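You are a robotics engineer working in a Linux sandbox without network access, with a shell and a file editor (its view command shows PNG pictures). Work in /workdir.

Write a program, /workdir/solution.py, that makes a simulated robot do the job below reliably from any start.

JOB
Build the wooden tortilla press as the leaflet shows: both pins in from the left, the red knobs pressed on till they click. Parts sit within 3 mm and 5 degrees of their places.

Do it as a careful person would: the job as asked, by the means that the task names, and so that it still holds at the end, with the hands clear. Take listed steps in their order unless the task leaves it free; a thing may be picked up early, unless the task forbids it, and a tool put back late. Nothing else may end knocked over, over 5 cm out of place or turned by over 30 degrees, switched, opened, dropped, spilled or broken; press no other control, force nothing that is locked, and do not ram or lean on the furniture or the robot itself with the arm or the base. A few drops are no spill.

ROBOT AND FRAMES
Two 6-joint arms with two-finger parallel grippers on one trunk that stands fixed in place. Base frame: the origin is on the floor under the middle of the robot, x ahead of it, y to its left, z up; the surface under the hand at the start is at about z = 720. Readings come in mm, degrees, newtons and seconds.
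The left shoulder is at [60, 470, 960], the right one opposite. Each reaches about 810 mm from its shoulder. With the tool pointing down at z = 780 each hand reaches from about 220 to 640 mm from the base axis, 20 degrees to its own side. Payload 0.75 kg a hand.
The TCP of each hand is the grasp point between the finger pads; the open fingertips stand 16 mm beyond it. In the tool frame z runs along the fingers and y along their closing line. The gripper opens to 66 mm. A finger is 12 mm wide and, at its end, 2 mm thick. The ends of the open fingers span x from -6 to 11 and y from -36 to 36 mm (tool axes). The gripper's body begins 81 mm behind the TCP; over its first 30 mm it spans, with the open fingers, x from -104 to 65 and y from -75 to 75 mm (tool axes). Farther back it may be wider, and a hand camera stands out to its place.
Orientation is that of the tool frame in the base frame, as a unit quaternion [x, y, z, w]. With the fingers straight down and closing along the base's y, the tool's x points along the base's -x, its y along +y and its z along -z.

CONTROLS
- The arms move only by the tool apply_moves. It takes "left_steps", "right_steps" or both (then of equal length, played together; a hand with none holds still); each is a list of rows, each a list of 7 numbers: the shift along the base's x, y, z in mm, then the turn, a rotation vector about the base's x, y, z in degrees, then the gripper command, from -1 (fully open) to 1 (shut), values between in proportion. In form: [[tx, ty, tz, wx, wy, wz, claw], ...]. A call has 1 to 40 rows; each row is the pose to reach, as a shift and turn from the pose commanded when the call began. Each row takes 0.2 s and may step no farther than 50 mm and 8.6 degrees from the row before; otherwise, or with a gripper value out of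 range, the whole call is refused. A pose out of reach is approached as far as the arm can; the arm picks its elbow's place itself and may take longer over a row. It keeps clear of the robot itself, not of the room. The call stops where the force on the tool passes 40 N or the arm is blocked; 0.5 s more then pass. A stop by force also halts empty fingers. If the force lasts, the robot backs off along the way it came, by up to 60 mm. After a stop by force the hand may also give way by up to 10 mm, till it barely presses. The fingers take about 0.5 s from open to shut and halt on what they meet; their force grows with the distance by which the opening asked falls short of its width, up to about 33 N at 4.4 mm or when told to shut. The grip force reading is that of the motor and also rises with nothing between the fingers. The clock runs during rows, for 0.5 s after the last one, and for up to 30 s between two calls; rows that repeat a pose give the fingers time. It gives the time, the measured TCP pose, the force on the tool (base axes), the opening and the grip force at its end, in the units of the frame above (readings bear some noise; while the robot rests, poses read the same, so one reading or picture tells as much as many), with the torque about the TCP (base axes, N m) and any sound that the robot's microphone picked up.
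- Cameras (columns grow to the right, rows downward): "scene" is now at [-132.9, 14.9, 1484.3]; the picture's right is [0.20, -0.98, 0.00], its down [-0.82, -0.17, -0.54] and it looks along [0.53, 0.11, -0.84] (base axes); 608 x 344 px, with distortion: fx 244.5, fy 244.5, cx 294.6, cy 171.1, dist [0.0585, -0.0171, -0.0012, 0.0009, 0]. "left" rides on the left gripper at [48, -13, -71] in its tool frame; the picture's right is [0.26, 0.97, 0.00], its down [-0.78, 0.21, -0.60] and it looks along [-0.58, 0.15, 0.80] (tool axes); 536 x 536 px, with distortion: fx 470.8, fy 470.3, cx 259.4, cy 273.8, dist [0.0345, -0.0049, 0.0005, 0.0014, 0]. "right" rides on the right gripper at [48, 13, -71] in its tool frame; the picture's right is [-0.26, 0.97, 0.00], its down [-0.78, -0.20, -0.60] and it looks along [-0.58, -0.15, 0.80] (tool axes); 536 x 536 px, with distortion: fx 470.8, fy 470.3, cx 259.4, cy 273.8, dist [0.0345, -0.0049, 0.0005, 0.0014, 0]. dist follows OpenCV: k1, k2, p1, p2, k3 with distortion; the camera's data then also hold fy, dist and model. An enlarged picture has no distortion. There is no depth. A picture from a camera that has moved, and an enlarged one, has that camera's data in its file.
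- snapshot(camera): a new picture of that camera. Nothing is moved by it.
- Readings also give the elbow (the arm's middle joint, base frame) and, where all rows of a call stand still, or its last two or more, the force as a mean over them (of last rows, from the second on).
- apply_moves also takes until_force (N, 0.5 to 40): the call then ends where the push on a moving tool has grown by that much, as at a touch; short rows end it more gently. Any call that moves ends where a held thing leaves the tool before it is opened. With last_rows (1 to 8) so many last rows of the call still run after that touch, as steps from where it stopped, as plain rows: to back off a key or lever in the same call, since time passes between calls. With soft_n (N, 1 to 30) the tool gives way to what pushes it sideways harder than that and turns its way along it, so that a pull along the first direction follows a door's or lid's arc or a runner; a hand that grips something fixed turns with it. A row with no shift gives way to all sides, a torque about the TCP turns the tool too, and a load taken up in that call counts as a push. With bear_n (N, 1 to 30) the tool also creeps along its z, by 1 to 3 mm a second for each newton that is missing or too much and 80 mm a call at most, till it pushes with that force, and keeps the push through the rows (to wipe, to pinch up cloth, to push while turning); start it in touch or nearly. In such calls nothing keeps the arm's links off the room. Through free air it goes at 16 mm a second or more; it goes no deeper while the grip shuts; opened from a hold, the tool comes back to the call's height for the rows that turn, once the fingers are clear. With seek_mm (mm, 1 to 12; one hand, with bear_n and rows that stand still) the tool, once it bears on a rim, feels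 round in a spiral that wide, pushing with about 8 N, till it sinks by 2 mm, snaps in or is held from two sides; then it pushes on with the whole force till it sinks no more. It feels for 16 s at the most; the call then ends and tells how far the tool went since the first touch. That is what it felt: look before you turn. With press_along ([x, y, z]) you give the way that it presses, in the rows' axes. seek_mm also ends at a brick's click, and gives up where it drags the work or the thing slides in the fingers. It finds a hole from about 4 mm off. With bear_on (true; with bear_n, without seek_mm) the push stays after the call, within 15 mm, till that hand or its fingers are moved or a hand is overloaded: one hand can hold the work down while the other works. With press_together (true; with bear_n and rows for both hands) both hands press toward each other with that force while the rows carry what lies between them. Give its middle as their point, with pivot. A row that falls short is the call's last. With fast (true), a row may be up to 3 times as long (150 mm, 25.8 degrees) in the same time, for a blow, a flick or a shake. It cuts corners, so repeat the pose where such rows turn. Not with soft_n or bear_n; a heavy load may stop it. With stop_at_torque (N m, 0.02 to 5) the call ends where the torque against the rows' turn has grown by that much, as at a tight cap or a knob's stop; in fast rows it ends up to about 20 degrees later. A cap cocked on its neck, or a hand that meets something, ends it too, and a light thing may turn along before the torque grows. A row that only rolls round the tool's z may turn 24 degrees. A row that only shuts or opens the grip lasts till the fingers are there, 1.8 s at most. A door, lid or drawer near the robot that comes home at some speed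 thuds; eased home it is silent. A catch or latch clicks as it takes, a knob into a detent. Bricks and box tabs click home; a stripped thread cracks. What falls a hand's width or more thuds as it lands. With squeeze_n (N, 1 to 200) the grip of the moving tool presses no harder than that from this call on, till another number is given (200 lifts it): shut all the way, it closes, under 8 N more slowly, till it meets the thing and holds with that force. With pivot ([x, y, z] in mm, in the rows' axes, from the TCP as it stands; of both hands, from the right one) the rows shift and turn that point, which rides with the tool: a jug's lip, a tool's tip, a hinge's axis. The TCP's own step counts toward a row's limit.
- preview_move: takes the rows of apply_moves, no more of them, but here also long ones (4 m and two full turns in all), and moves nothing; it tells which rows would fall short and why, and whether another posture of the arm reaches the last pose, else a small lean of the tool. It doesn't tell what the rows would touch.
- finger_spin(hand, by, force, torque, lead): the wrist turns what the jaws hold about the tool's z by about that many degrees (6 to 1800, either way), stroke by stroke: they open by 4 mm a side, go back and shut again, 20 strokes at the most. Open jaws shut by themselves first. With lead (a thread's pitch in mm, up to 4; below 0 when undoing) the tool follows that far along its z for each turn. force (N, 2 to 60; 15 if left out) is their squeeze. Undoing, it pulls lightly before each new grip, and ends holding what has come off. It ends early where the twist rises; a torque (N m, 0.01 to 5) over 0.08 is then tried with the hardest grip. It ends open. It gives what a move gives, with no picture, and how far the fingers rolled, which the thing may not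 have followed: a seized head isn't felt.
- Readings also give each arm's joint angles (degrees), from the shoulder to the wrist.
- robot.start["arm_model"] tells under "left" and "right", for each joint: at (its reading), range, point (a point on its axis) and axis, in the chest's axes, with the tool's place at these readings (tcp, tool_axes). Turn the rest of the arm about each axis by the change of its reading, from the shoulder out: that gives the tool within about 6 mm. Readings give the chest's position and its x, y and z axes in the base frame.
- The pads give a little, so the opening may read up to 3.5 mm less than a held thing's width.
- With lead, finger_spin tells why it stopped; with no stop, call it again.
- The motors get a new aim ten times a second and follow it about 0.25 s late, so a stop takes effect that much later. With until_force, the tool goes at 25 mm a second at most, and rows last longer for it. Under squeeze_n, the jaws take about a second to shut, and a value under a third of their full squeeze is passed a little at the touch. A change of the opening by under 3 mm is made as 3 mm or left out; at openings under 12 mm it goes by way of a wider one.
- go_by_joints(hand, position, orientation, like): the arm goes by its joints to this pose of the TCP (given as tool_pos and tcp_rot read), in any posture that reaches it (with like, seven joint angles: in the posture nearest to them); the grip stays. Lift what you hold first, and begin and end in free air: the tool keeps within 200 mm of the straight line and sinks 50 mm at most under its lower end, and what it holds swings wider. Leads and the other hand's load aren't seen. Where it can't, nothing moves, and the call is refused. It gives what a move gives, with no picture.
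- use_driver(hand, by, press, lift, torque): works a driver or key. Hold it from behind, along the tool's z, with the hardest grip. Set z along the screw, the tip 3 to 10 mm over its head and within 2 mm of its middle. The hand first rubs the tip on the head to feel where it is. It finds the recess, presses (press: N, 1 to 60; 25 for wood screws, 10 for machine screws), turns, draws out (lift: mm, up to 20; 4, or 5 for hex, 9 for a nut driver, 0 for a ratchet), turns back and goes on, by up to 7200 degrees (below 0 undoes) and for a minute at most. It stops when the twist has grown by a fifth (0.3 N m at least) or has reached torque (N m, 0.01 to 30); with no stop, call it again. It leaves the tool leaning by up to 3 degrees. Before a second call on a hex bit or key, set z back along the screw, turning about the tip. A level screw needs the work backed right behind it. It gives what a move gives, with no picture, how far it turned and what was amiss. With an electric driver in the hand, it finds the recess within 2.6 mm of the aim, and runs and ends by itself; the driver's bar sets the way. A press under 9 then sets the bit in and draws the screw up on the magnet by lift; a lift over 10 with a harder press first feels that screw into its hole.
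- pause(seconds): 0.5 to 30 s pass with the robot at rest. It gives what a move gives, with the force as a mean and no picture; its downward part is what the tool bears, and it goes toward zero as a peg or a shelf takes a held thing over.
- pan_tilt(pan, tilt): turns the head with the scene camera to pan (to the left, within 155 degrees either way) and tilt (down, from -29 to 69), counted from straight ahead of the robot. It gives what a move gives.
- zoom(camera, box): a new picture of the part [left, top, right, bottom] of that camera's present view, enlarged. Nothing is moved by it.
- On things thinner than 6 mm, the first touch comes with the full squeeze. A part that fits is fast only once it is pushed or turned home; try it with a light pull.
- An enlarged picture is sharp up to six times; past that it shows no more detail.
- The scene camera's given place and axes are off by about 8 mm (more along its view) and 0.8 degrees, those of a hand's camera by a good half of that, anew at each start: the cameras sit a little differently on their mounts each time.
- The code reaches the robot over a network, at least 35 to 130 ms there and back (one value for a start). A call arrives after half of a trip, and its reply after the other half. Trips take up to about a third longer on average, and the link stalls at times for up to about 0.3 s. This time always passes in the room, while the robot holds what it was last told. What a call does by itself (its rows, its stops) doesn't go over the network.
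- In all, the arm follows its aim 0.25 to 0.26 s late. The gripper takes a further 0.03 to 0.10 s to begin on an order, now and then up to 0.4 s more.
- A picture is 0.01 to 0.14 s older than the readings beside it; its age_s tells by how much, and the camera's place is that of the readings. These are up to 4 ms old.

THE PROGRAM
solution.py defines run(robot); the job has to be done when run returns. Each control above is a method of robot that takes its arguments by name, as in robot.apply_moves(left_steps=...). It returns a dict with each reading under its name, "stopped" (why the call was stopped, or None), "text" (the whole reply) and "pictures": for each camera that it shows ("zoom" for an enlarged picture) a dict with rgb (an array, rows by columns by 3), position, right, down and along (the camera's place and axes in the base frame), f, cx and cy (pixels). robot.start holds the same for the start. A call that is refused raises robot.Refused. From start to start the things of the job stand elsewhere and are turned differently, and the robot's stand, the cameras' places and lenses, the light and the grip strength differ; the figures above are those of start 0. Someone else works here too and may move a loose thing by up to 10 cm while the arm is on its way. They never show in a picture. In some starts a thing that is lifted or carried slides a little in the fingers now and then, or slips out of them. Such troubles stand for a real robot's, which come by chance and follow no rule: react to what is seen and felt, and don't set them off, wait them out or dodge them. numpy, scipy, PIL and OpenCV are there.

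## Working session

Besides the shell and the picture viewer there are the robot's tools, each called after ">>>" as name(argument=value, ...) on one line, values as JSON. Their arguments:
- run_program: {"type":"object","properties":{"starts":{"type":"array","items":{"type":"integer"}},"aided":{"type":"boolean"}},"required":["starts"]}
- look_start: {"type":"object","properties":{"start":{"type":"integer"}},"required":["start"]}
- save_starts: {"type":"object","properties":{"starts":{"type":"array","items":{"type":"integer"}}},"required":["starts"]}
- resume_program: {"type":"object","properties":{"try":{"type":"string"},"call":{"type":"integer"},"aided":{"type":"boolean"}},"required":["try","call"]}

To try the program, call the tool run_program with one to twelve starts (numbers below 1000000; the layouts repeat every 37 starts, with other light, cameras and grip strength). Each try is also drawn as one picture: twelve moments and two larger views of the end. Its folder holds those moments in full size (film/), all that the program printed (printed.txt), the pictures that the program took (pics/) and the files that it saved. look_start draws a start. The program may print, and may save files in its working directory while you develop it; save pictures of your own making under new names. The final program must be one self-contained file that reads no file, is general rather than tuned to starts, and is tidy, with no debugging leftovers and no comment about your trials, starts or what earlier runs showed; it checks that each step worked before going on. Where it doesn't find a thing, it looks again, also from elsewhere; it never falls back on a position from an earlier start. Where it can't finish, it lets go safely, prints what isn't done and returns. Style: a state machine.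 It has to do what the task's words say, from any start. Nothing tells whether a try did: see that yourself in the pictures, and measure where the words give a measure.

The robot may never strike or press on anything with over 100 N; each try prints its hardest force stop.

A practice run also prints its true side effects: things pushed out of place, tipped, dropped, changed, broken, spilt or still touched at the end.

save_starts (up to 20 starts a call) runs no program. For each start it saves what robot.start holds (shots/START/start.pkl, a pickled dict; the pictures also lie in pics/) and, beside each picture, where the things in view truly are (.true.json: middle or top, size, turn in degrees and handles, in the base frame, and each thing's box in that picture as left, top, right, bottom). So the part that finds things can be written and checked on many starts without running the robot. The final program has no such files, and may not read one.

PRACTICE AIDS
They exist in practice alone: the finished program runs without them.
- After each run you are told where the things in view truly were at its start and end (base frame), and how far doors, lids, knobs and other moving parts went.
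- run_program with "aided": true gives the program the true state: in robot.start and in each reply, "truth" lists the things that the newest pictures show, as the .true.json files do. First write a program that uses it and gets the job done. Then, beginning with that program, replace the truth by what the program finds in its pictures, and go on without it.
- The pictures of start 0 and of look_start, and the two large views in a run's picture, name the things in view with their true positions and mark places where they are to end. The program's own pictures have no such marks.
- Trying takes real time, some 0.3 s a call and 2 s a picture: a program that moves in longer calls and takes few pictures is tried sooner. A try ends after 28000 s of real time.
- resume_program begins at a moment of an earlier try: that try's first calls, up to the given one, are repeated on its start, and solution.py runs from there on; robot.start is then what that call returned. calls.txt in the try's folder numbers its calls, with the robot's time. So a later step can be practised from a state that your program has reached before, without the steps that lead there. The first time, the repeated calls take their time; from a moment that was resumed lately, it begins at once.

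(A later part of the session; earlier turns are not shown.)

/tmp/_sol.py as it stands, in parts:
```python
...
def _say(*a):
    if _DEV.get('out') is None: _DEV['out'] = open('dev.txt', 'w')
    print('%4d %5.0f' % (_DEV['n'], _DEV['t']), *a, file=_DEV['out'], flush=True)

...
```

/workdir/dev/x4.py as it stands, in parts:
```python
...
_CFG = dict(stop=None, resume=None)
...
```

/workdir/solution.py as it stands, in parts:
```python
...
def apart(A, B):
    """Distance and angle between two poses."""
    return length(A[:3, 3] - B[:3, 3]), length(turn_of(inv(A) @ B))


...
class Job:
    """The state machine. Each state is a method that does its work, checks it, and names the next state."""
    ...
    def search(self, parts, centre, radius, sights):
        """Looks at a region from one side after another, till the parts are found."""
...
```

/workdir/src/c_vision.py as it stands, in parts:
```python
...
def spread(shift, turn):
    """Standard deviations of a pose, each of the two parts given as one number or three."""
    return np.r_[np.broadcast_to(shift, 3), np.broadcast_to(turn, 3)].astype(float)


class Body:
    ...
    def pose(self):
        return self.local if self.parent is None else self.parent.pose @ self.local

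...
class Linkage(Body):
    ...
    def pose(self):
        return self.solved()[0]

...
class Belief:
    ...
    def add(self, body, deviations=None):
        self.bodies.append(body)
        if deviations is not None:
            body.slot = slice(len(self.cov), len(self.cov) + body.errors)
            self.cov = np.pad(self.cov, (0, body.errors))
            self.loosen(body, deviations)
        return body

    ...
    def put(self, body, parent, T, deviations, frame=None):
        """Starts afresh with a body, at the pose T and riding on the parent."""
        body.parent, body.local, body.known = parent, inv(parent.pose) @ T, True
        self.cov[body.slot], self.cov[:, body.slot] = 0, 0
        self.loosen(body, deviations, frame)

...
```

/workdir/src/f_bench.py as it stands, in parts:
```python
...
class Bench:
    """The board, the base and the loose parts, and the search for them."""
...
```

```bash
cd /workdir; cat dev/x4.py; cat src/z_dev.py; diff -r dev/src_044 src | head -330
```

```text
# ---- dev wrapper
_CFG = dict(stop=None, resume=None)
def _rel(job, body):
    T = inv(job.base.pose) @ body.pose
    return '%s %s' % (T[:3, 3], turn_of(T))
def _wrap(cls, name, after=None):
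    f = getattr(cls, name)
    def g(s, *a, **k):
        n0 = _DEV['n']
        try: r = f(s, *a, **k)
        except Trouble as e:
            _say('  !', name, e); raise
        if after: after(s, r, n0, *a, **k)
        return r
    setattr(cls, name, g)
def _sd(job, body, other, point): return np.sqrt(np.diag(job.belief.doubt(body, other, point)))
def _after_watch(s, r, n0, moved):
    arm = s.arm; part = arm.held; nose = carry(part.pose, MATINGS[part.kind].nose)
    _say('  watch', r, 'nose', carry(inv(s.seat(s.step)), nose) - MATINGS[part.kind].nose, 'ang %.1f' % s.misfit(s.step, part)[2], 'sd', _sd(s, part, s.base, nose), 'F', arm.force, 'gap', arm.gap)
_wrap(Job, 'watch', _after_watch)
_wrap(Job, 'look_at_base', lambda s, r, n0, *a: _say('  base', s.base.local[:3, 3], turn_of(s.base.local), 'ends', s.bench.base_ends.round(1).tolist()))
_wrap(Job, 'plan', lambda s, r, n0, parts: _say('  plan', r[0].kind, r[0].middle, r[1].arm.name, 'cost %.1f+%.1f' % (r[1].cost, r[1].grasp.cost), 'z', r[1].tool[:3, 2].round(2).tolist(), 'open', r[1].opening, 'tip', carry(r[1].grasp.pose, FINGERTIP)))
_wrap(Job, 'release', lambda s, r, n0, st, part, parent: _say('  released', _rel(s, part)))
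_wrap(Rig, 'settle', lambda s, r, n0, arm, T, nose=FINGERTIP, *a, **k: _say('  settle', arm.name[0], _DEV['n'] - n0, 'calls miss', carry(T, nose) - carry(arm.pose, nose), 'ang %.1f' % apart(T, arm.pose)[1], 'F', arm.force))
_wrap(Rig, 'press', lambda s, r, n0, goals, *a, **k: _say('  press', _DEV['n'] - n0, 'calls', *('%s miss %s F %s' % (arm.name[0], carry(T, nose) - carry(arm.pose, nose), arm.force) for arm, (T, nose, _) in goals.items())))
_wrap(Rig, 'grip', lambda s, r, n0, arm, opening: _say('  grip', arm.name[0], opening, '->', arm.gap))
_wrap(Rig, 'travel', lambda s, r, n0, arm, T: _say('  travel', arm.name[0], carry(arm.pose, FINGERTIP), 'miss %.1f %.1f' % apart(T, arm.pose), 'q', arm.q.round(0)))
class _Stop(BaseException): pass
_NAMES = dict(block='hinge block', post='lever post', lid='press lid', bar='pressure bar', lever='press lever', pin='steel pin', knob='red knob', base='press base')
def _truth(s, every):
    things = _DEV['truth']['things'] if isinstance(_DEV['truth'], dict) else _DEV['truth']
    out = []
    for part in [s.base, *list(s.placed.values())[0 if every else -2:]]:
        same = [np.array(t.get('centre', (0, 0, 0))) - part.middle for t in things if t['name'] == _NAMES[part.kind]]
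        if same and min(map(length, same)) < 25: out.append('%s %s' % (part.kind, min(same, key=length)))
    _say('  truth-belief', *out)
def _state(name):
    f = getattr(Job, name)
    def g(s):
        _say('=====', name, s.step.name, s.attempts.get((s.state, s.step)), 'cpu %.0f' % _time.process_time())
        if name in ('next_step', 'true_up', 'report'):
            for step, part in list(s.placed.items())[-1 if name == 'next_step' else 0:]:
                _say('  placed', step.name, _rel(s, part), 'misfit', np.array(s.misfit(step, part)))
        if name in ('next_step', 'return_base', 'report') and _DEV['truth']: _truth(s, name != 'next_step')
        _dump('state%04d_%s' % (_DEV['n'], name), s)
        if _CFG['stop'] and _CFG['stop'](s, name): raise _Stop
        try: return f(s)
        except Trouble as e:
            _say('  TROUBLE', e); raise
        except Exception:
            import traceback; _say('  TROUBLE crash', traceback.format_exc()); raise
    setattr(Job, name, g)
for _n in 'survey draw_base next_step take_stock pick set_aside mate push_home let_go return_base true_up report'.split(): _state(_n)
def run(robot):
    _register()
    if _CFG['resume']:
        job = _pickle.load(open(_CFG['resume'], 'rb')); job.rig.robot = robot
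        new = {s.name: s for s in STEPS}; job.step = new[job.step.name]; job.attempts = collections.Counter()
        job.placed = {new[s.name]: p for s, p in job.placed.items()}; job.clicked = {new[s.name] for s in job.clicked}
        _DEV['n'] = int(_os.path.basename(_CFG['resume'])[5:9])
        if _CFG.get('fix'): _CFG['fix'](job)
    else: job = Job(robot)
    _DEV['job'] = job
    try: job.run()
    except _Stop: _say('stopped by request')
    except Exception:
        import traceback; _say(traceback.format_exc()); raise

# ---- development harness (not part of the final program)
import json as _json, pickle as _pickle, sys as _sys, types as _types, time as _time, os as _os
np.set_printoptions(precision=1, suppress=True, linewidth=170)
_DEV = dict(n=0, looks=0, log=None, t=0.0, job=None, truth=None, cpu=_time.process_time())

def _say(*a):
    if _DEV.get('out') is None: _DEV['out'] = open('dev.txt', 'w')
    print('%4d %5.0f' % (_DEV['n'], _DEV['t']), *a, file=_DEV['out'], flush=True)

def _register():
    m = _types.ModuleType('sol'); m.__dict__.update(globals()); _sys.modules['sol'] = m
    for k, v in list(globals().items()):
        if isinstance(v, type) and v.__module__ in (globals().get('__name__'), 'builtins') and k[0].isupper(): v.__module__ = 'sol'

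Rig.__getstate__ = lambda s: {k: v for k, v in s.__dict__.items() if k != 'robot'}
View.__getstate__ = lambda s: {k: v for k, v in s.__dict__.items() if k not in ('maps', 'tone', 'rgb')} | {'png': cv2.imencode('.jpg', s.rgb, [cv2.IMWRITE_JPEG_QUALITY, 97, cv2.IMWRITE_JPEG_SAMPLING_FACTOR, cv2.IMWRITE_JPEG_SAMPLING_FACTOR_444])[1]}
def _setview(s, d):
    s.__dict__.update(d); s.rgb = cv2.imdecode(d['png'], 1); s.maps = {}
    s.tone = cv2.GaussianBlur(np.sqrt(s.rgb.astype(np.float32) / 255 + 0.02), (0, 0), 0.7)
View.__setstate__ = _setview
def _dump(name, what):
    _os.makedirs('st', exist_ok=True)
    with open('st/%s.pkl' % name, 'wb') as f: _pickle.dump(what, f)

_call = Rig.call
def _logged_call(s, name, **k):
    before = {a.name: a.q.tolist() for a in s.arms}
    r = _call(s, name, **k)
    _DEV['n'] += 1; _DEV['t'] = r.get('t', _DEV['t'])
    if r.get('truth'): _DEV['truth'] = r['truth']
    if _DEV['log'] is None: _DEV['log'] = open('log.jsonl', 'w')
    d = {a: b for a, b in r.items() if a not in ('pictures', 'text', 'arm_model', 'truth')}
    d.update(n=_DEV['n'], name=name, args=k if name != 'apply_moves' else {a: (len(b) if a.endswith('steps') else b) for a, b in k.items()}, before=before,
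             arms={a.name: dict(q=a.q, cmd=getattr(a, 'command', None), sense=a.sense, lead=a.lead, aim=a.aim, true=a.pose, held=a.held.kind if a.held else None) for a in s.arms})
    _DEV['log'].write(_json.dumps(d, default=lambda x: x.tolist()) + '\n'); _DEV['log'].flush()
    if r['stopped']: _say('STOP', r['stopped'][:150])
    for line in r['text'].split('\n'):
        if any(w in line.lower() for w in ('sound', 'heard', 'click', 'thud')): _say('SOUND', line[:150])
    return r
Rig.call = _logged_call

def _overlay(b, v, bodies):
    im = v.rgb.copy()
    for body, ch in b.visible(v, bodies).items():
        for u in b.samples(v, body, ch)[1]:
            cv2.circle(im, (int(round(u[0] * 16)), int(round(u[1] * 16))), 11, (0, 255, 255) if body.kind in ('finger', 'knob', 'bar', 'block', 'post') else (0, 0, 255), -1, cv2.LINE_AA, 4)
    return im

def _montage(name, ims):
    _os.makedirs('ov', exist_ok=True)
    h = max(i.shape[0] for i in ims)
    cv2.imwrite('ov/%s.jpg' % name, np.hstack([np.pad(i, ((0, h - i.shape[0]), (0, 0), (0, 0))) for i in ims])[:, :, ::-1], [cv2.IMWRITE_JPEG_QUALITY, 92])

_look = Rig.look
def _logged_look(s, views, bodies, *a, **k):
    _DEV['looks'] += 1; tag = '%04d_%03d' % (_DEV['n'], _DEV['looks'])
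    _dump('look' + tag, (_DEV['job'], views, bodies, a, k, _DEV['truth']))
    before = {arm: arm.pose for arm in s.arms}; t = _time.process_time()
    r = _look(s, views, bodies, *a, **k)
    _say('look', tag, ' '.join('%s %.2f' % (b.kind, x) for b, x in r.items()), '|', ' '.join('%s %.1f/%.1f' % (arm.name[0], *apart(T, arm.pose)) for arm, T in before.items()), 'cpu %.1f' % (_time.process_time() - t))
    _montage(tag, [_overlay(s.belief, v, [b for b in bodies if b.known]) for v in views])
    return r
Rig.look = _logged_look
diff -r dev/src_044/b_shapes.py src/b_shapes.py
140a141
> PIN_THROUGH = 12.0  # a pin that is no farther than this from home has its full shaft in all three holes
diff -r dev/src_044/c_vision.py src/c_vision.py
104a105,108
>     def brightness(self, pixels):
>         column, row = (pixels + 0.5).astype(int).T
>         return self.tone[row, column].mean(axis=1)
> 
diff -r dev/src_044/f_bench.py src/f_bench.py
35a36,44
> def toppled(kind, T):
>     """The pose in which a part comes to rest when it is let go at the pose T. The lever falls over from an edge."""
>     if kind != "lever":
>         return T
>     axis = np.cross(max([*T[:3, 1:3].T, *-T[:3, 1:3].T], key=Z.dot), Z)
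>     edge = min(carry(T, SHAPES[kind].skin), key=Z.dot)
>     return pose(edge, unit(axis) * np.arcsin(length(axis)) / DEGREE) @ pose(-edge) @ T
> 
> 
143c152,171
<         return self.rig.look(views, self.things + fingers)
---
>         shares = self.rig.look(views, self.things + fingers)
>         for part in self.parts:
>             if part.kind == "lever" and shares.get(part, 0) > 0.6:
>                 self.check_roll(part, views)
>         return shares
> 
>     def check_roll(self, lever, views):
>         """The lever is square, so only the dark spot of its hole tells on which side it lies."""
>         rings = np.array([carry(S, (radius, 12, 0)) for radius in (2.5, 9) for S in turns_about(Y, 12)])
>         agreement = 0.0
>         for view, quarter in itertools.product(views, range(4)):
>             face = lever.pose @ pose(LEVER_HOLE, 90 * quarter * X)
>             points = carry(face, rings)
>             facing, pixels = unit(view.pose[:3, 3] - points[0]) @ face[:3, 1], view.project(points)
>             if facing > 0.4 and view.inside(pixels).all() and not self.belief.hidden(view, points, [lever]).any():
>                 inner, outer = view.brightness(pixels).reshape(2, -1)
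>                 darkness = 1 - np.median(inner) / np.percentile(outer, 20)
>                 agreement += (-1) ** quarter * facing * np.interp(darkness, (0.02, 0.1, 0.2), (-0.6, 0, 1))
>         if agreement < -0.35:
>             self.belief.put(lever, lever.parent, lever.pose @ pose(turn=90 * X), spread(0.7, 0.7))
199a228,229
>         if best[1] and body.kind == "lever":
>             self.check_roll(body, views)
diff -r dev/src_044/g_grasps.py src/g_grasps.py
12c12
<          "lever": [(Y, 24, (0, 0, 0), 0), (Z, 24, (0, 0, 0), 1), *((Y, 24, (x, 0, 0), MAKESHIFT) for x in (-70, 70))],
---
>          "lever": [(Y, 24, (0, 0, 0), 0), (Z, 24, (0, 4, 0), 1), *((Y, 24, (x, 0, 0), MAKESHIFT) for x in (-70, 70))],
22a23,24
> # A lever that lies with its hole up is turned over by standing it on an edge, with one of these directions upward.
> EDGEWISE = [carry(pose(turn=35 * sign * X), Z) for sign in (1, -1)]
133c135,139
<         for (x, y), up in itertools.product(((350, 190), (350, -190), (340, 330), (340, -330)), UPWARD[self.kind]):
---
>         table = [(x - board.at[0], y, -BOARD_THICKNESS) for x, y in ((350, 190), (350, -190), (340, 330), (340, -330))]
>         ways = [(spot, up, 4 if rolls and up[2] else 0) for spot in table for up in UPWARD[self.kind]]
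>         if self.kind == "lever":
>             ways += [(spot + 3 * Z, up, 6) for spot in (*table, (-30, -230, 0), (-30, -300, 0)) for up in EDGEWISE]
>         for spot, up, cost in ways:
135,136c141,142
<                 penalty = carry(T, SHAPES[self.kind].middle)[2] / 20 + (4 if rolls and up[2] else 0)
<                 T = board.pose @ shifted(T, (x - board.at[0], y, -BOARD_THICKNESS))
---
>                 penalty = carry(T, SHAPES[self.kind].middle)[2] / 20 + cost
>                 T = board.pose @ shifted(T, spot)
140c146
<     def staged(self, picks, places):
---
>     def staged(self, picks, places, least=1.8):
155c161
<         def checked(options, T):
---
>         def checked(options, T, room=1.8):
157c163
<                 if rest := self.stance(stance.arm, stance.grasp, T, LIFTS):
---
>                 if rest := self.stance(stance.arm, stance.grasp, T, LIFTS, least=room):
165c171
<                 second = legs(places, T)
---
>                 second = legs(places, toppled(self.kind, T))
167,168c173,174
<         for least, penalty, T, first, second in sorted(options, key=lambda option: option[0]):
<             if least >= best[0]:
---
>         for bound, penalty, T, first, second in sorted(options, key=lambda option: option[0]):
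>             if bound >= best[0]:
170,171c176,177
<             cost, pick, rest = checked(first, T)
<             cost += penalty + (checked(second, T)[0] if places else 0)
---
>             cost, pick, rest = checked(first, T, least)
>             cost += penalty + (checked(second, toppled(self.kind, T))[0] if places else 0)
diff -r dev/src_044/h_job.py src/h_job.py
195,196c195,196
<         threaded = part.kind == "pin" and apart(part.pose, self.seat(self.step))[0] < 75
<         if shares.get(part, 0) < 0.85 and not threaded and not self.bench.find_in_hand(arm, views, shares):
---
>         hidden = part.kind == "pin" and apart(part.pose, self.seat(self.step))[0] < 75
>         if shares.get(part, 0) < 0.85 and not hidden and not self.bench.find_in_hand(arm, views, shares):
291c291,292
<         T = self.seat(step) @ pose((self.misfit(step, pin)[0] - on) * Y - 0.5 * Z)
---
>         short = self.misfit(step, pin)[0] - on
>         T = self.seat(step) @ pose(short * Y - 0.5 * Z)
293c294,299
<         self.belief.put(pin, self.base, T, spread((0.5, doubt, 0.4), 0.4), T @ pose(-42.5 * Y))
---
>         deviations = spread((0.5, doubt, 0.4), 0.4 + max(short, 0) / 40)
>         self.belief.put(pin, self.base, T, deviations, T @ pose(-(85 + short) / 2 * Y))
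> 
>     def is_threaded(self, step, part):
>         """Whether a part is a pin whose tip has passed the first upright and is well inside the next hole."""
>         return step.kind == "pin" and self.misfit(step, part)[0] < {"block": 71, "post": 63}[step.guides[0].kind]
460,461c466,469
<                 self.arm = next((arm for arm in self.rig.arms if arm.held and arm.held.kind == step.kind), None)
<                 return State.MATE if self.arm else State.PICK
---
>                 self.arm = next((arm for arm in self.rig.arms if arm.held), None)
>                 if self.arm is None:
>                     return State.PICK
>                 return State.MATE if self.arm.held.kind == step.kind else State.SET_ASIDE
519c527,529
<         if not self.follow_up(views, shares, part) or mismatch(part.kind, planned, part.pose)[0] > 8:
---
>         same = self.follow_up(views, shares, part)
>         distance, angle = mismatch(part.kind, planned, part.pose)
>         if not same or distance > 8 or angle > 45:
562c572
<         rest = planner.staged(hold, places.values())[2] or planner.staged(hold, [])[2]
---
>         rest = planner.staged(hold, places.values(), 0.2)[2] or planner.staged(hold, [], 0.2)[2]
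572a583
>         part.local = inv(arm.pose) @ toppled(part.kind, part.pose)
597c608
<             self.back_upright(step, stance)
---
>             self.back_upright(step, stance.tool, stance.opening)
617c628,629
<             self.insert(goal, depth)
---
>             if not self.insert(goal, depth):
>                 break
650c662,666
<         """Presses the held part on to a stage. Where it sticks, it is eased back, lined up again and rubbed round."""
---
>         """Presses the held part on to a stage. Where it sticks, it is eased back, lined up again and rubbed round.
> 
>         Gives False for a pin that is stuck deep. Drawing that back could take an upright along, so it is to be let go,
>         which frees it in its holes, and pushed on with a fingertip.
>         """
651a668
>         trouble = "does not go in"
661c678,679
<                 raise Trouble(f"the {self.step.kind} has shifted in the fingers")
---
>                 trouble = "has shifted in the fingers"
>                 break
664c682
<                 return
---
>                 return True
667c685,687
<         raise Trouble(f"the {self.step.kind} does not go in")
---
>         if not self.is_threaded(self.step, arm.held):
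>             raise Trouble(f"the {self.step.kind} {trouble}")
>         return False
704,705c724,728
<     def back_upright(self, step, stance):
<         """Sets the right fingers against the top of the block or post that a pin enters last, so that it cannot tip."""
---
>     def back_upright(self, step, left_pose, opening):
>         """Sets the right fingers against the top of the block or post that a pin enters last, so that it cannot tip.
> 
>         They leave room for the left hand to come to a pose with its jaws this far open.
>         """
708c731
<         left_hand = [(kind, stance.tool @ T) for kind, T in hand_pieces("left", stance.opening)]
---
>         left_hand = [(kind, left_pose @ T) for kind, T in hand_pieces("left", opening)]
711c734
<         self.eyes = [self.arm]
---
>         self.eyes = [self.rig.left]
715c738,743
<         self.set_fingers(self.placed[step], {self.rig.left: PIN_HEAD * Y}, self.way("pin"))
---
>         pin, way, arm = self.placed[step], self.way("pin"), self.rig.left
>         short = self.misfit(step, pin)[0]
>         ahead = short * way * (short > PIN_THROUGH)
>         self.set_fingers(pin, {arm: PIN_HEAD * Y}, way, ahead)
>         if ahead.any() and not self.rig.right.held:
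>             self.back_upright(step, shifted(arm.pose, ahead), 0)
719,723c747,755
<         """Pushes a pin home with the left fingers, which are on its head."""
<         pin, way, arm = self.placed[step], self.way("pin"), self.rig.left
<         for _ in range(8):
<             short = max(self.misfit(step, pin)[0], 0)
<             made = self.shove({arm: min(short + 1.2, 15) * way}, way, 1.5, 5)[arm] @ way
---
>         """Pushes a pin home with the left fingers, which are on its head. Where it sticks, the head is rubbed round."""
>         rig, pin, way, arm = self.rig, self.placed[step], self.way("pin"), self.rig.left
>         radii, short = [3.5, 3, 2.5, 2], max(self.misfit(step, pin)[0], 0)
>         for _ in range(8 + int(short / 8)):
>             stroke = min(short + 1.2, MATINGS["pin"].stride) * way
>             if short > PIN_THROUGH:
>                 aside = carry(pin.pose, PIN_HEAD * Y) - carry(arm.pose, FINGERTIP)
>                 stroke += (aside - (aside @ way) * way).clip(-2, 2)
>             made = self.shove({arm: stroke}, way, 1.5, 5)[arm] @ way
726c758,759
<             if self.misfit(step, pin)[0] < 1.3:
---
>             before, short = short, self.misfit(step, pin)[0]
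>             if short < 1.3:
727a761,765
>             if short > max(before - 4, PIN_THROUGH):
>                 if not radii:
>                     break
>                 self.rub_pin(step, radii.pop())
>                 short = self.misfit(step, pin)[0]
728a767,777
> 
>     def rub_pin(self, step, radius):
>         """Takes the left fingers back to the middle of a pin's head, and rubs it round under a light push."""
>         rig, pin, way, arm = self.rig, self.placed[step], self.way("pin"), self.rig.left
>         start = carry(arm.pose, FINGERTIP)
>         aside = carry(pin.pose, PIN_HEAD * Y) - start
>         rig.settle(arm, shifted(arm.pose, aside - (aside @ way + 4) * way), way=way, free=False)
>         rig.press({arm: (shifted(arm.pose, (start - carry(arm.pose, FINGERTIP)) @ way * way), FINGERTIP, way)}, 0, 1)
>         rig.move({arm: arm.circling(FINGERTIP, way, radius)}, {arm: (FINGERTIP, 4 * way)})
>         self.note_exit(arm, arm.pose, way)
>         self.thread(step, pin, max((carry(arm.pose, FINGERTIP) - start) @ way, 0), 2)
```

```bash
cd /workdir; cat > dev/cfg.py <<'EOF'
_CFG['stop'] = lambda s, name: s.attempts.get((s.state, s.step), 0) > 4 and name not in ('next_step','take_stock','return_base','true_up')
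# ---- fault injection (dev only): my own program is made to take its fallback paths
import re as _re
_m = _re.search(r'start(\d+)', _os.getcwd())
_INJ = dict(start=int(_m.group(1)) if _m else None, rolled=False, blind=False, done=set())
_insert = Job.insert
def _forced_insert(s, goal, depth):
    if s.step.kind == 'pin' and s.step not in _INJ['done']:
        odd = _INJ['pick']
        level = {HINGE_PIN: (64.5, 24), LEVER_PIN: (32, 57)}[s.step][odd]
        if depth < level:
            _INJ['done'].add(s.step)
            _say('INJECT pin stop at', level)
            _insert(s, goal, level)
            return False
    return _insert(s, goal, depth)
Job.insert = _forced_insert
_check_roll = Bench.check_roll
def _blind_roll(s, lever, views):
    if _INJ['blind']: return
    before = lever.pose
    _check_roll(s, lever, views)
    if apart(before, lever.pose)[1] > 45: _say('ROLL FLIP', lever.pose[:3, 1])
Bench.check_roll = _blind_roll
_pick = Job.pick
def _forced_pick(s):
    if s.step == LEVER and not _INJ['rolled']:
        _INJ['rolled'] = _INJ['blind'] = True
        lever = next(p for p in s.bench.parts if p.kind == 'lever')
        s.belief.put(lever, lever.parent, lever.pose @ pose(turn=90 * X), spread(0.7, 0.7))
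        _say('INJECT lever roll', lever.pose[:3, 1])
    return _pick(s)
Job.pick = _forced_pick
_release = Job.release
def _forced_release(s, stance, part, parent):
    r = _release(s, stance, part, parent)
    if part.kind == 'lever':
        _INJ['blind'] = False
        _say('lever released; y axis', part.pose[:3, 1], 'at', part.at)
    return r
Job.release = _forced_release
_run = run
def run(robot):
    _INJ['pick'] = (_INJ['start'] if _INJ['start'] is not None else int(abs(robot.start['left_tool_pos'][0]))) % 2
    _say('cwd', _os.getcwd(), 'pick', _INJ['pick'])
    _run(robot)
EOF
dev/build.sh dev/x4.py dev/cfg.py; cp dev/cfg.py dev/cfg_inject.py; python3 - <<'EOF'
import importlib.util
spec = importlib.util.spec_from_file_location('s','/workdir/solution.py'); m = importlib.util.module_from_spec(spec); spec.loader.exec_module(m); print('ok', m._INJ)
EOF
grep -n "def put" -A22 src/c_vision.py; cat src/f_bench.py | sed -n 1,60p; ls runs | tail -14
```

```text
3037 solution.py
ok {'start': None, 'rolled': False, 'blind': False, 'done': set()}
244:    def put(self, body, parent, T, deviations, frame=None):
245-        """Starts afresh with a body, at the pose T and riding on the parent."""
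246-        body.parent, body.local, body.known = parent, inv(parent.pose) @ T, True
247-        self.cov[body.slot], self.cov[:, body.slot] = 0, 0
248-        self.loosen(body, deviations, frame)
249-
250-    def save(self):
251-        return [(body.parent, body.local, body.known) for body in self.bodies], self.cov.copy()
252-
253-    def restore(self, saved):
254-        for body, state in zip(self.bodies, saved[0]):
255-            body.parent, body.local, body.known = state
256-        self.cov = saved[1].copy()
257-
258-    def doubt(self, body, other, point):
259-        """Covariance of the shift (mm) of a point of a body, and of its turn (degrees), against another body."""
260-        G = np.linalg.solve(twist_map(pose(point)), body.motion(len(self.cov)) - other.motion(len(self.cov)))
261-        return G @ self.cov @ G.T
262-
263-    def solids(self, without=()):
264-        return [body for body in self.bodies if body.kind and body.known and body not in without]
265-
266-    def hidden(self, view, points, without=()):

# ------------------------------------------------------------------------------------------------ on the table

def turns_about(axis, count):
    return [pose(turn=axis * 360 * k / count) for k in range(count)]


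# The rotations that leave a part looking the same, and the directions in a part that can point up when it rests.
SYMMETRIES = {"block": turns_about(Z, 2), "post": turns_about(Z, 2), "lever": turns_about(X, 2),
              "bar": [A @ B for A in turns_about(Z, 2) for B in turns_about(X, 2)],
              "pin": turns_about(Y, 24), "knob": turns_about(Y, 24), "lid": [pose()], "base": [pose()]}
UPWARD = {"block": [Z, X, Y, -Z], "post": [Z, X, Y, -Z], "lid": [Z], "lever": [Z, Y], "bar": [Z, Y], "base": [Z],
          "pin": [unit(Z + Y / 14), -Y], "knob": [Z, Y, -Y]}
LENGTHWISE = {"block": Z, "post": Z, "lid": X, "lever": X, "bar": X, "pin": Y}


def resting_poses(kind, up, step):
    """A part at rest on z = 0 with its middle over the origin, in all headings that look different."""
    shape, axis = SHAPES[kind], np.cross(up, Z)
    T = pose(turn=(unit(axis) if axis.any() else X) * np.arccos(up[2]) / DEGREE)
    T[:3, 3] = -np.r_[carry(T, shape.middle)[:2], carry(T, shape.skin)[:, 2].min()]
    period = 360 / sum(np.allclose(carry(S, up), up) for S in SYMMETRIES[kind])
    headings = np.linspace(0, period, int(np.ceil(period / step)), endpoint=False)
    return [pose(turn=heading * Z) @ T for heading in headings]


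def propped_poses(kind, step):
    """A long part with one end on the origin and the other one propped up, in all headings that look different."""
    sides = [up for up in UPWARD[kind] if kind in LENGTHWISE and abs(up @ LENGTHWISE[kind]) < 0.5]
    ups = [unit(up + sign * np.tan(slope * DEGREE) * LENGTHWISE[kind])
           for up, sign, slope in itertools.product(sides, (1, -1), (14, 22, 30, 39))]
    poses = [T for up in ups for T in resting_poses(kind, up, step)]
    return [shifted(T, -min(carry(T, SHAPES[kind].skin), key=Z.dot)) for T in poses]


def toppled(kind, T):
    """The pose in which a part comes to rest when it is let go at the pose T. The lever falls over from an edge."""
    if kind != "lever":
        return T
    axis = np.cross(max([*T[:3, 1:3].T, *-T[:3, 1:3].T], key=Z.dot), Z)
    edge = min(carry(T, SHAPES[kind].skin), key=Z.dot)
    return pose(edge, unit(axis) * np.arcsin(length(axis)) / DEGREE) @ pose(-edge) @ T


def mismatch(kind, A, B):
    """The distance between the middles of a part at two poses, and the least angle between them."""
    middle = SHAPES[kind].middle
    angles = [np.arccos(np.clip((np.trace((inv(A) @ B @ S)[:3, :3]) - 1) / 2, -1, 1)) for S in SYMMETRIES[kind]]
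    if kind in ("pin", "knob"):
        angles = [np.arccos(np.clip(A[:3, 1] @ B[:3, 1], -1, 1))]
    return length(carry(A, middle) - carry(B, middle)), min(angles) / DEGREE


def distinct(kind, poses, distance, angle, most=7):
    """The first few of the poses that differ from each other by a distance or by an angle."""
    kept = []
    for T in poses:
        if all(np.any(np.greater(mismatch(kind, T, other), (distance, angle))) for other in kept):
            kept.append(T)
        if len(kept) == most:
043_start71
043_start72
044_start38
044_start40
044_start46
044_start48
044_start50
044_start55
044_start67
044_start68
044_start69
044_start70
044_start73
044_start95
```

>>> run_program(starts=[95,50,38,67,46,55])

```text
start 95: the program ran to its end; ended at 1854 s after 1004 calls; force stops 0; side effects: none; picture: runs/045_start95/film.png
truly, at the start (base frame, mm): hinge block middle [678.0, 350.0, 758.0], turned -40.0 degrees; hinge block middle [486.0, 246.0, 758.0], turned -154.0 degrees; lever post middle [551.0, 305.0, 776.0], turned -90.0 degrees; lever post middle [485.0, 305.0, 776.0], turned -90.0 degrees; press lid middle [585.0, -320.0, 753.0], turned -90.0 degrees; pressure bar middle [639.0, 448.0, 735.0], turned 62.0 degrees; press lever middle [586.0, -185.0, 741.0], turned -90.0 degrees; steel pin middle [625.0, 194.0, 745.0], turned -1.0 degrees; steel pin middle [545.0, 194.0, 745.0], turned -1.0 degrees; red knob middle [625.0, -126.0, 743.0], turned -91.0 degrees; red knob middle [545.0, -126.0, 743.0], turned -90.0 degrees; yellow t-shirt middle [585.0, -532.0, 758.0], its own corners (two of the hem, then the upper outer ends) [[587.0, -605.0, 721.0], [577.0, -544.0, 721.0], [671.0, -477.0, 721.0], [505.0, -586.0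, 721.0]], the middle of its top edge [587.0, -452.0, 732.0], 18% lying open; press base middle [585.0, 10.0, 743.0], turned -90.0 degrees; tortilla press board middle [585.0, 10.0, 733.0], turned -90.0 degrees
truly, at the end (base frame, mm): hinge block middle [686.0, -21.0, 772.0], turned -90.0 degrees; hinge block middle [686.0, 42.0, 772.0], turned 90.0 degrees; lever post middle [486.0, 37.0, 790.0], turned -90.0 degrees; lever post middle [487.0, -18.0, 790.0], turned -90.0 degrees; press lid middle [601.0, 11.0, 781.0], turned -90.0 degrees; pressure bar middle [576.0, 11.0, 802.0], turned 90.0 degrees; press lever middle [588.0, 11.0, 821.0], turned 91.0 degrees; steel pin middle [487.0, 13.0, 821.0], turned -1.0 degrees; steel pin middle [685.0, 13.0, 784.0], turned -180.0 degrees; red knob middle [487.0, -42.0, 821.0], turned -3.0 degrees; red knob middle [686.0, -42.0, 784.0], turned 0.0 degrees; yellow t-shirt middle [585.0, -532.0, 758.0], its own corners (two of the hem, then the upper outer ends) [[587.0, -605.0, 721.0], [577.0, -544.0, 721.0], [671.0, -477.0, 721.0], [505.0, -586.0, 721.0]], the middle of its top edge [587.0, -452.0, 732.0], 18% lying open
The tortilla press is built.

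start 50: the program ran to its end; ended at 891 s after 503 calls; force stops 0; side effects: none; picture: runs/045_start50/film.png
truly, at the start (base frame, mm): hinge block middle [698.0, 364.0, 758.0], turned 85.0 degrees; hinge block middle [619.0, 305.0, 758.0], turned -90.0 degrees; lever post middle [551.0, 305.0, 776.0], turned -90.0 degrees; lever post middle [486.0, 237.0, 776.0], turned -15.0 degrees; press lid middle [585.0, -320.0, 753.0], turned -90.0 degrees; pressure bar middle [575.0, 418.0, 736.0], turned -144.0 degrees; press lever middle [586.0, -185.0, 741.0], turned -90.0 degrees; steel pin middle [625.0, 194.0, 745.0], turned -2.0 degrees; steel pin middle [545.0, 194.0, 745.0], turned -2.0 degrees; red knob middle [625.0, -126.0, 743.0], turned -94.0 degrees; red knob middle [545.0, -126.0, 743.0], turned -93.0 degrees; press base middle [585.0, 10.0, 743.0], turned -90.0 degrees; tortilla press board middle [585.0, 10.0, 733.0], turned -90.0 degrees
truly, at the end (base frame, mm): hinge block middle [469.0, -28.0, 782.0], turned 91.0 degrees; hinge block middle [468.0, 35.0, 781.0], turned -89.0 degrees; lever post middle [266.0, 30.0, 782.0], turned -90.0 degrees; lever post middle [267.0, -25.0, 782.0], turned -90.0 degrees; press lid middle [385.0, 3.0, 783.0], turned -89.0 degrees; pressure bar middle [358.0, 2.0, 802.0], turned -89.0 degrees; press lever middle [561.0, -298.0, 741.0], turned 154.0 degrees; steel pin middle [624.0, 194.0, 745.0], turned 0.0 degrees; steel pin middle [468.0, 7.0, 794.0], turned 0.0 degrees; red knob middle [625.0, -126.0, 743.0], turned -90.0 degrees; red knob middle [469.0, -49.0, 794.0], turned -2.0 degrees; yellow t-shirt middle [585.0, -532.0, 758.0], its own corners (two of the hem, then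 the upper outer ends) [[587.0, -605.0, 721.0], [577.0, -544.0, 721.0], [671.0, -477.0, 721.0], [505.0, -586.0, 721.0]], the middle of its top edge [587.0, -452.0, 732.0], 18% lying open; tortilla press board middle [585.0, 10.0, 733.0], turned -90.0 degrees; press base middle [371.0, 3.0, 744.0], turned -90.0 degrees
drawing back: the right hand met something
mate (lever): the lever has slipped from the fingers

start 38: the program ran to its end; ended at 1765 s after 996 calls; force stops 0; side effects: none; picture: runs/045_start38/film.png
truly, at the start (base frame, mm): hinge block middle [732.0, 252.0, 749.0], turned -5.0 degrees; hinge block middle [619.0, 305.0, 758.0], turned -90.0 degrees; lever post middle [551.0, 305.0, 776.0], turned -90.0 degrees; lever post middle [492.0, 264.0, 776.0], turned 70.0 degrees; press lid middle [585.0, -320.0, 753.0], turned -90.0 degrees; pressure bar middle [614.0, 436.0, 736.0], turned -105.0 degrees; press lever middle [586.0, -185.0, 741.0], turned -90.0 degrees; steel pin middle [625.0, 194.0, 745.0], turned -2.0 degrees; steel pin middle [545.0, 194.0, 745.0], turned -2.0 degrees; red knob middle [625.0, -126.0, 743.0], turned -94.0 degrees; red knob middle [545.0, -126.0, 743.0], turned -93.0 degrees; press base middle [585.0, 10.0, 743.0], turned -90.0 degrees; tortilla press board middle [585.0, 10.0, 733.0], turned -90.0 degrees
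truly, at the end (base frame, mm): hinge block middle [682.0, 43.0, 772.0], turned -89.0 degrees; hinge block middle [683.0, -20.0, 772.0], turned -89.0 degrees; lever post middle [483.0, -18.0, 790.0], turned -90.0 degrees; lever post middle [483.0, 37.0, 790.0], turned 91.0 degrees; press lid middle [597.0, 10.0, 781.0], turned -89.0 degrees; pressure bar middle [572.0, 9.0, 802.0], turned -88.0 degrees; press lever middle [585.0, 10.0, 821.0], turned 90.0 degrees; steel pin middle [483.0, 12.0, 821.0], turned -177.0 degrees; steel pin middle [682.0, 14.0, 784.0], turned -179.0 degrees; red knob middle [484.0, -43.0, 821.0], turned -179.0 degrees; red knob middle [682.0, -41.0, 784.0], turned 1.0 degrees; yellow t-shirt middle [585.0, -532.0, 758.0], its own corners (two of the hem, then the upper outer ends) [[587.0, -605.0, 721.0], [577.0, -544.0, 721.0], [671.0, -477.0, 721.0], [505.0, -586.0, 721.0]], the middle of its top edge [587.0, -452.0, 732.0], 18% lying open
The tortilla press is built.

start 67: the program ran to its end; ended at 2010 s after 1136 calls; force stops 0; side effects: none; picture: runs/045_start67/film.png
truly, at the start (base frame, mm): hinge block middle [639.0, 381.0, 758.0], turned -58.0 degrees; hinge block middle [569.0, 255.0, 758.0], turned -90.0 degrees; lever post middle [501.0, 255.0, 776.0], turned -90.0 degrees; lever post middle [445.0, 220.0, 776.0], turned 68.0 degrees; press lid middle [535.0, -370.0, 753.0], turned -90.0 degrees; pressure bar middle [467.0, 374.0, 736.0], turned 18.0 degrees; press lever middle [536.0, -235.0, 741.0], turned -90.0 degrees; steel pin middle [575.0, 144.0, 745.0], turned -2.0 degrees; steel pin middle [495.0, 144.0, 745.0], turned -2.0 degrees; red knob middle [575.0, -176.0, 743.0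], turned -94.0 degrees; red knob middle [495.0, -176.0, 743.0], turned -93.0 degrees; press base middle [535.0, -40.0, 743.0], turned -90.0 degrees; tortilla press board middle [535.0, -40.0, 733.0], turned -90.0 degrees
truly, at the end (base frame, mm): hinge block middle [638.0, -73.0, 772.0], turned -90.0 degrees; hinge block middle [638.0, -10.0, 772.0], turned -90.0 degrees; lever post middle [438.0, -68.0, 790.0], turned -91.0 degrees; lever post middle [438.0, -14.0, 790.0], turned 89.0 degrees; press lid middle [552.0, -41.0, 781.0], turned -90.0 degrees; pressure bar middle [527.0, -42.0, 802.0], turned 90.0 degrees; press lever middle [538.0, -43.0, 821.0], turned -91.0 degrees; steel pin middle [438.0, -38.0, 820.0], turned 180.0 degrees; steel pin middle [637.0, -39.0, 784.0], turned 180.0 degrees; red knob middle [437.0, -93.0, 820.0], turned 180.0 degrees; red knob middle [637.0, -94.0, 784.0], turned 0.0 degrees; yellow t-shirt middle [535.0, -582.0, 758.0], its own corners (two of the hem, then the upper outer ends) [[537.0, -655.0, 721.0], [527.0, -594.0, 721.0], [621.0, -527.0, 721.0], [455.0, -636.0, 721.0]], the middle of its top edge [537.0, -502.0, 732.0], 18% lying open
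The tortilla press is built.

start 46: the program ran to its end; ended at 1949 s after 1161 calls; force stops 0; side effects: none; picture: runs/045_start46/film.png
truly, at the start (base frame, mm): hinge block middle [599.0, 434.0, 758.0], turned -93.0 degrees; hinge block middle [584.0, 223.0, 758.0], turned -7.0 degrees; lever post middle [551.0, 305.0, 776.0], turned -90.0 degrees; lever post middle [485.0, 305.0, 776.0], turned -90.0 degrees; press lid middle [585.0, -320.0, 753.0], turned -90.0 degrees; pressure bar middle [667.0, 415.0, 736.0], turned 163.0 degrees; press lever middle [586.0, -185.0, 741.0], turned -90.0 degrees; steel pin middle [625.0, 194.0, 745.0], turned -2.0 degrees; steel pin middle [545.0, 194.0, 745.0], turned -2.0 degrees; red knob middle [625.0, -126.0, 743.0], turned -94.0 degrees; red knob middle [545.0, -126.0, 743.0], turned -93.0 degrees; press base middle [585.0, 10.0, 743.0], turned -90.0 degrees; tortilla press board middle [585.0, 10.0, 733.0], turned -90.0 degrees
truly, at the end (base frame, mm): hinge block middle [686.0, -21.0, 772.0], turned -90.0 degrees; hinge block middle [685.0, 42.0, 772.0], turned -90.0 degrees; lever post middle [485.0, 38.0, 790.0], turned -90.0 degrees; lever post middle [486.0, -18.0, 790.0], turned -90.0 degrees; press lid middle [601.0, 10.0, 781.0], turned -89.0 degrees; pressure bar middle [576.0, 10.0, 802.0], turned 91.0 degrees; press lever middle [586.0, 10.0, 821.0], turned -90.0 degrees; steel pin middle [485.0, 13.0, 820.0], turned -179.0 degrees; steel pin middle [685.0, 13.0, 784.0], turned -180.0 degrees; red knob middle [486.0, -43.0, 820.0], turned -179.0 degrees; red knob middle [685.0, -42.0, 784.0], turned -180.0 degrees; yellow t-shirt middle [585.0, -532.0, 758.0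], its own corners (two of the hem, then the upper outer ends) [[587.0, -605.0, 721.0], [577.0, -544.0, 721.0], [671.0, -477.0, 721.0], [505.0, -586.0, 721.0]], the middle of its top edge [587.0, -452.0, 732.0], 18% lying open
set_aside (lever): the lever is not where it was put
The tortilla press is built.

start 55: the program ran to its end; ended at 1587 s after 907 calls; force stops 0; side effects: none; picture: runs/045_start55/film.png
truly, at the start (base frame, mm): hinge block middle [583.0, 446.0, 731.0], turned 63.0 degrees; hinge block middle [569.0, 255.0, 758.0], turned -90.0 degrees; lever post middle [501.0, 255.0, 776.0], turned -90.0 degrees; lever post middle [435.0, 255.0, 776.0], turned -90.0 degrees; press lid middle [536.0, -370.0, 753.0], turned -90.0 degrees; pressure bar middle [479.0, 391.0, 736.0], turned 10.0 degrees; press lever middle [536.0, -235.0, 741.0], turned -90.0 degrees; steel pin middle [575.0, 144.0, 745.0], turned -2.0 degrees; steel pin middle [495.0, 144.0, 745.0], turned -2.0 degrees; red knob middle [575.0, -175.0, 743.0], turned -90.0 degrees; red knob middle [495.0, -175.0, 743.0], turned -90.0 degrees; press base middle [535.0, -40.0, 743.0], turned -90.0 degrees; tortilla press board middle [535.0, -40.0, 733.0], turned -90.0 degrees
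truly, at the end (base frame, mm): hinge block middle [638.0, -10.0, 772.0], turned -90.0 degrees; hinge block middle [638.0, -72.0, 772.0], turned -90.0 degrees; lever post middle [438.0, -68.0, 790.0], turned -90.0 degrees; lever post middle [438.0, -13.0, 790.0], turned -90.0 degrees; press lid middle [553.0, -41.0, 781.0], turned -90.0 degrees; pressure bar middle [528.0, -41.0, 802.0], turned -90.0 degrees; press lever middle [538.0, -41.0, 821.0], turned -90.0 degrees; steel pin middle [438.0, -37.0, 820.0], turned -180.0 degrees; steel pin middle [638.0, -38.0, 784.0], turned -180.0 degrees; red knob middle [438.0, -93.0, 820.0], turned -180.0 degrees; red knob middle [638.0, -94.0, 784.0], turned 0.0 degrees; yellow t-shirt middle [535.0, -582.0, 758.0], its own corners (two of the hem, then the upper outer ends) [[537.0, -655.0, 721.0], [527.0, -594.0, 721.0], [621.0, -527.0, 721.0], [455.0, -636.0, 721.0]], the middle of its top edge [537.0, -502.0, 732.0], 18% lying open
The tortilla press is built.
```

```bash
cd /workdir; cat dev/show.sh; cat dev/stash.sh; for s in 95 50 38 67 46 55; do echo "== $s"; grep -E "INJECT|ROLL|TROUBLE|lever released|STOP|stopped by|  ! " runs/045_start$s/dev.txt | cut -c1-170; done; head -1 runs/045_start95/dev.txt
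```

```text
#!/bin/bash
# show.sh RUN[_startN] from to : condensed log
r=$1; [[ $r == *_* ]] && d=$(printf %03d ${r%_*})_start${r#*_} || d=$(printf %03d $r)_*
awk -v a=${2:-0} -v b=${3:-99999} '$1>=a && $1<=b' /workdir/runs/$d/dev.txt | grep -v "${4:- look 0\| look 1\|   base \[}" | sed 's/  */ /g; s/\[ /[/g' | cut -c1-${5:-190}
#!/bin/bash
# moves the heavy look dumps and overlays out of /workdir
for d in /workdir/runs/*_start*; do n=$(basename $d); mkdir -p /tmp/heavy/$n/st
  ls $d/st/look* >/dev/null 2>&1 && mv $d/st/look* /tmp/heavy/$n/st/
  [ -d $d/ov ] && [ ! -L $d/ov ] && { rm -rf /tmp/heavy/$n/ov; mv $d/ov /tmp/heavy/$n/; }
  [ -d $d/pics ] && [ ! -L $d/pics ] && { rm -rf /tmp/heavy/$n/pics; mv $d/pics /tmp/heavy/$n/; }
done; du -sh /workdir
== 95
 289   495 INJECT pin stop at 24
 418   713 INJECT lever roll [0. 0. 1.]
 447   789 lever released; y axis [-0.9  0.5 -0. ] at [ 538.3 -283.1  738.8]
 451   812 ROLL FLIP [-0.  0.  1.]
 477   887 lever released; y axis [-0.9  0.5 -0. ] at [ 542.3 -281.2  737.8]
 549  1011 lever released; y axis [-0.  1. -0.] at [368.5   7.5 820.8]
 591  1095 INJECT pin stop at 57
== 50
 295   452 INJECT pin stop at 64.5
 427   665 INJECT lever roll [0. 0. 1.]
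 455   745 lever released; y axis [-0.9  0.5 -0. ] at [ 546.9 -291.4  739.9]
 459   765 ROLL FLIP [-0.  0.  1.]
 467   806 STOP stopped in row 7 (right hand): the held thing left the tool; the commanded pose is now the measured one
 469   808   ! watch the lever has slipped from the fingers
 469   808   TROUBLE the lever has slipped from the fingers
 503   891 lever released; y axis [-0.9  0.5 -0. ] at [ 554.3 -301.2  743.6]
 503   891 stopped by request
== 38
 307   497 INJECT pin stop at 64.5
 465   746 INJECT lever roll [0. 0. 1.]
 495   829 lever released; y axis [-0.9  0.5 -0. ] at [ 549.2 -285.3  741.5]
 499   851 ROLL FLIP [-0.  0.  1.]
 528   927 lever released; y axis [-0.9  0.5 -0. ] at [ 550.6 -285.6  742.1]
 595  1046 lever released; y axis [ 0.  1. -0.] at [371.3  11.1 822.3]
 641  1133 INJECT pin stop at 32
== 67
 340   549 INJECT pin stop at 24
 481   785 INJECT lever roll [0. 0. 1.]
 509   861 lever released; y axis [-0.5  0.9 -0. ] at [ 497.9 -323.9  737.8]
 513   883 ROLL FLIP [-0.  0.  1.]
 538   948 lever released; y axis [ 0. -1.  0.] at [ 503.1 -277.3  738.2]
 614  1062 lever released; y axis [0. 1. 0.] at [366.8 -38.6 825.4]
 665  1160 INJECT pin stop at 57
== 46
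 336   524 INJECT pin stop at 64.5
 495   775 INJECT lever roll [0. 0. 1.]
 522   847   ! release the lever is not where it was put
 522   847   TROUBLE the lever is not where it was put
 618  1000 lever released; y axis [-0.  1. -0.] at [369.6  12.  821. ]
 678  1113 INJECT pin stop at 32
== 55
 309   506 INJECT pin stop at 24
 447   743 INJECT lever roll [0. 0. 1.]
 519   890 lever released; y axis [0. 1. 0.] at [363.4 -43.  826.1]
 562   974 INJECT pin stop at 57
   0     0 cwd /workdir/runs/045_start95 pick 1
```

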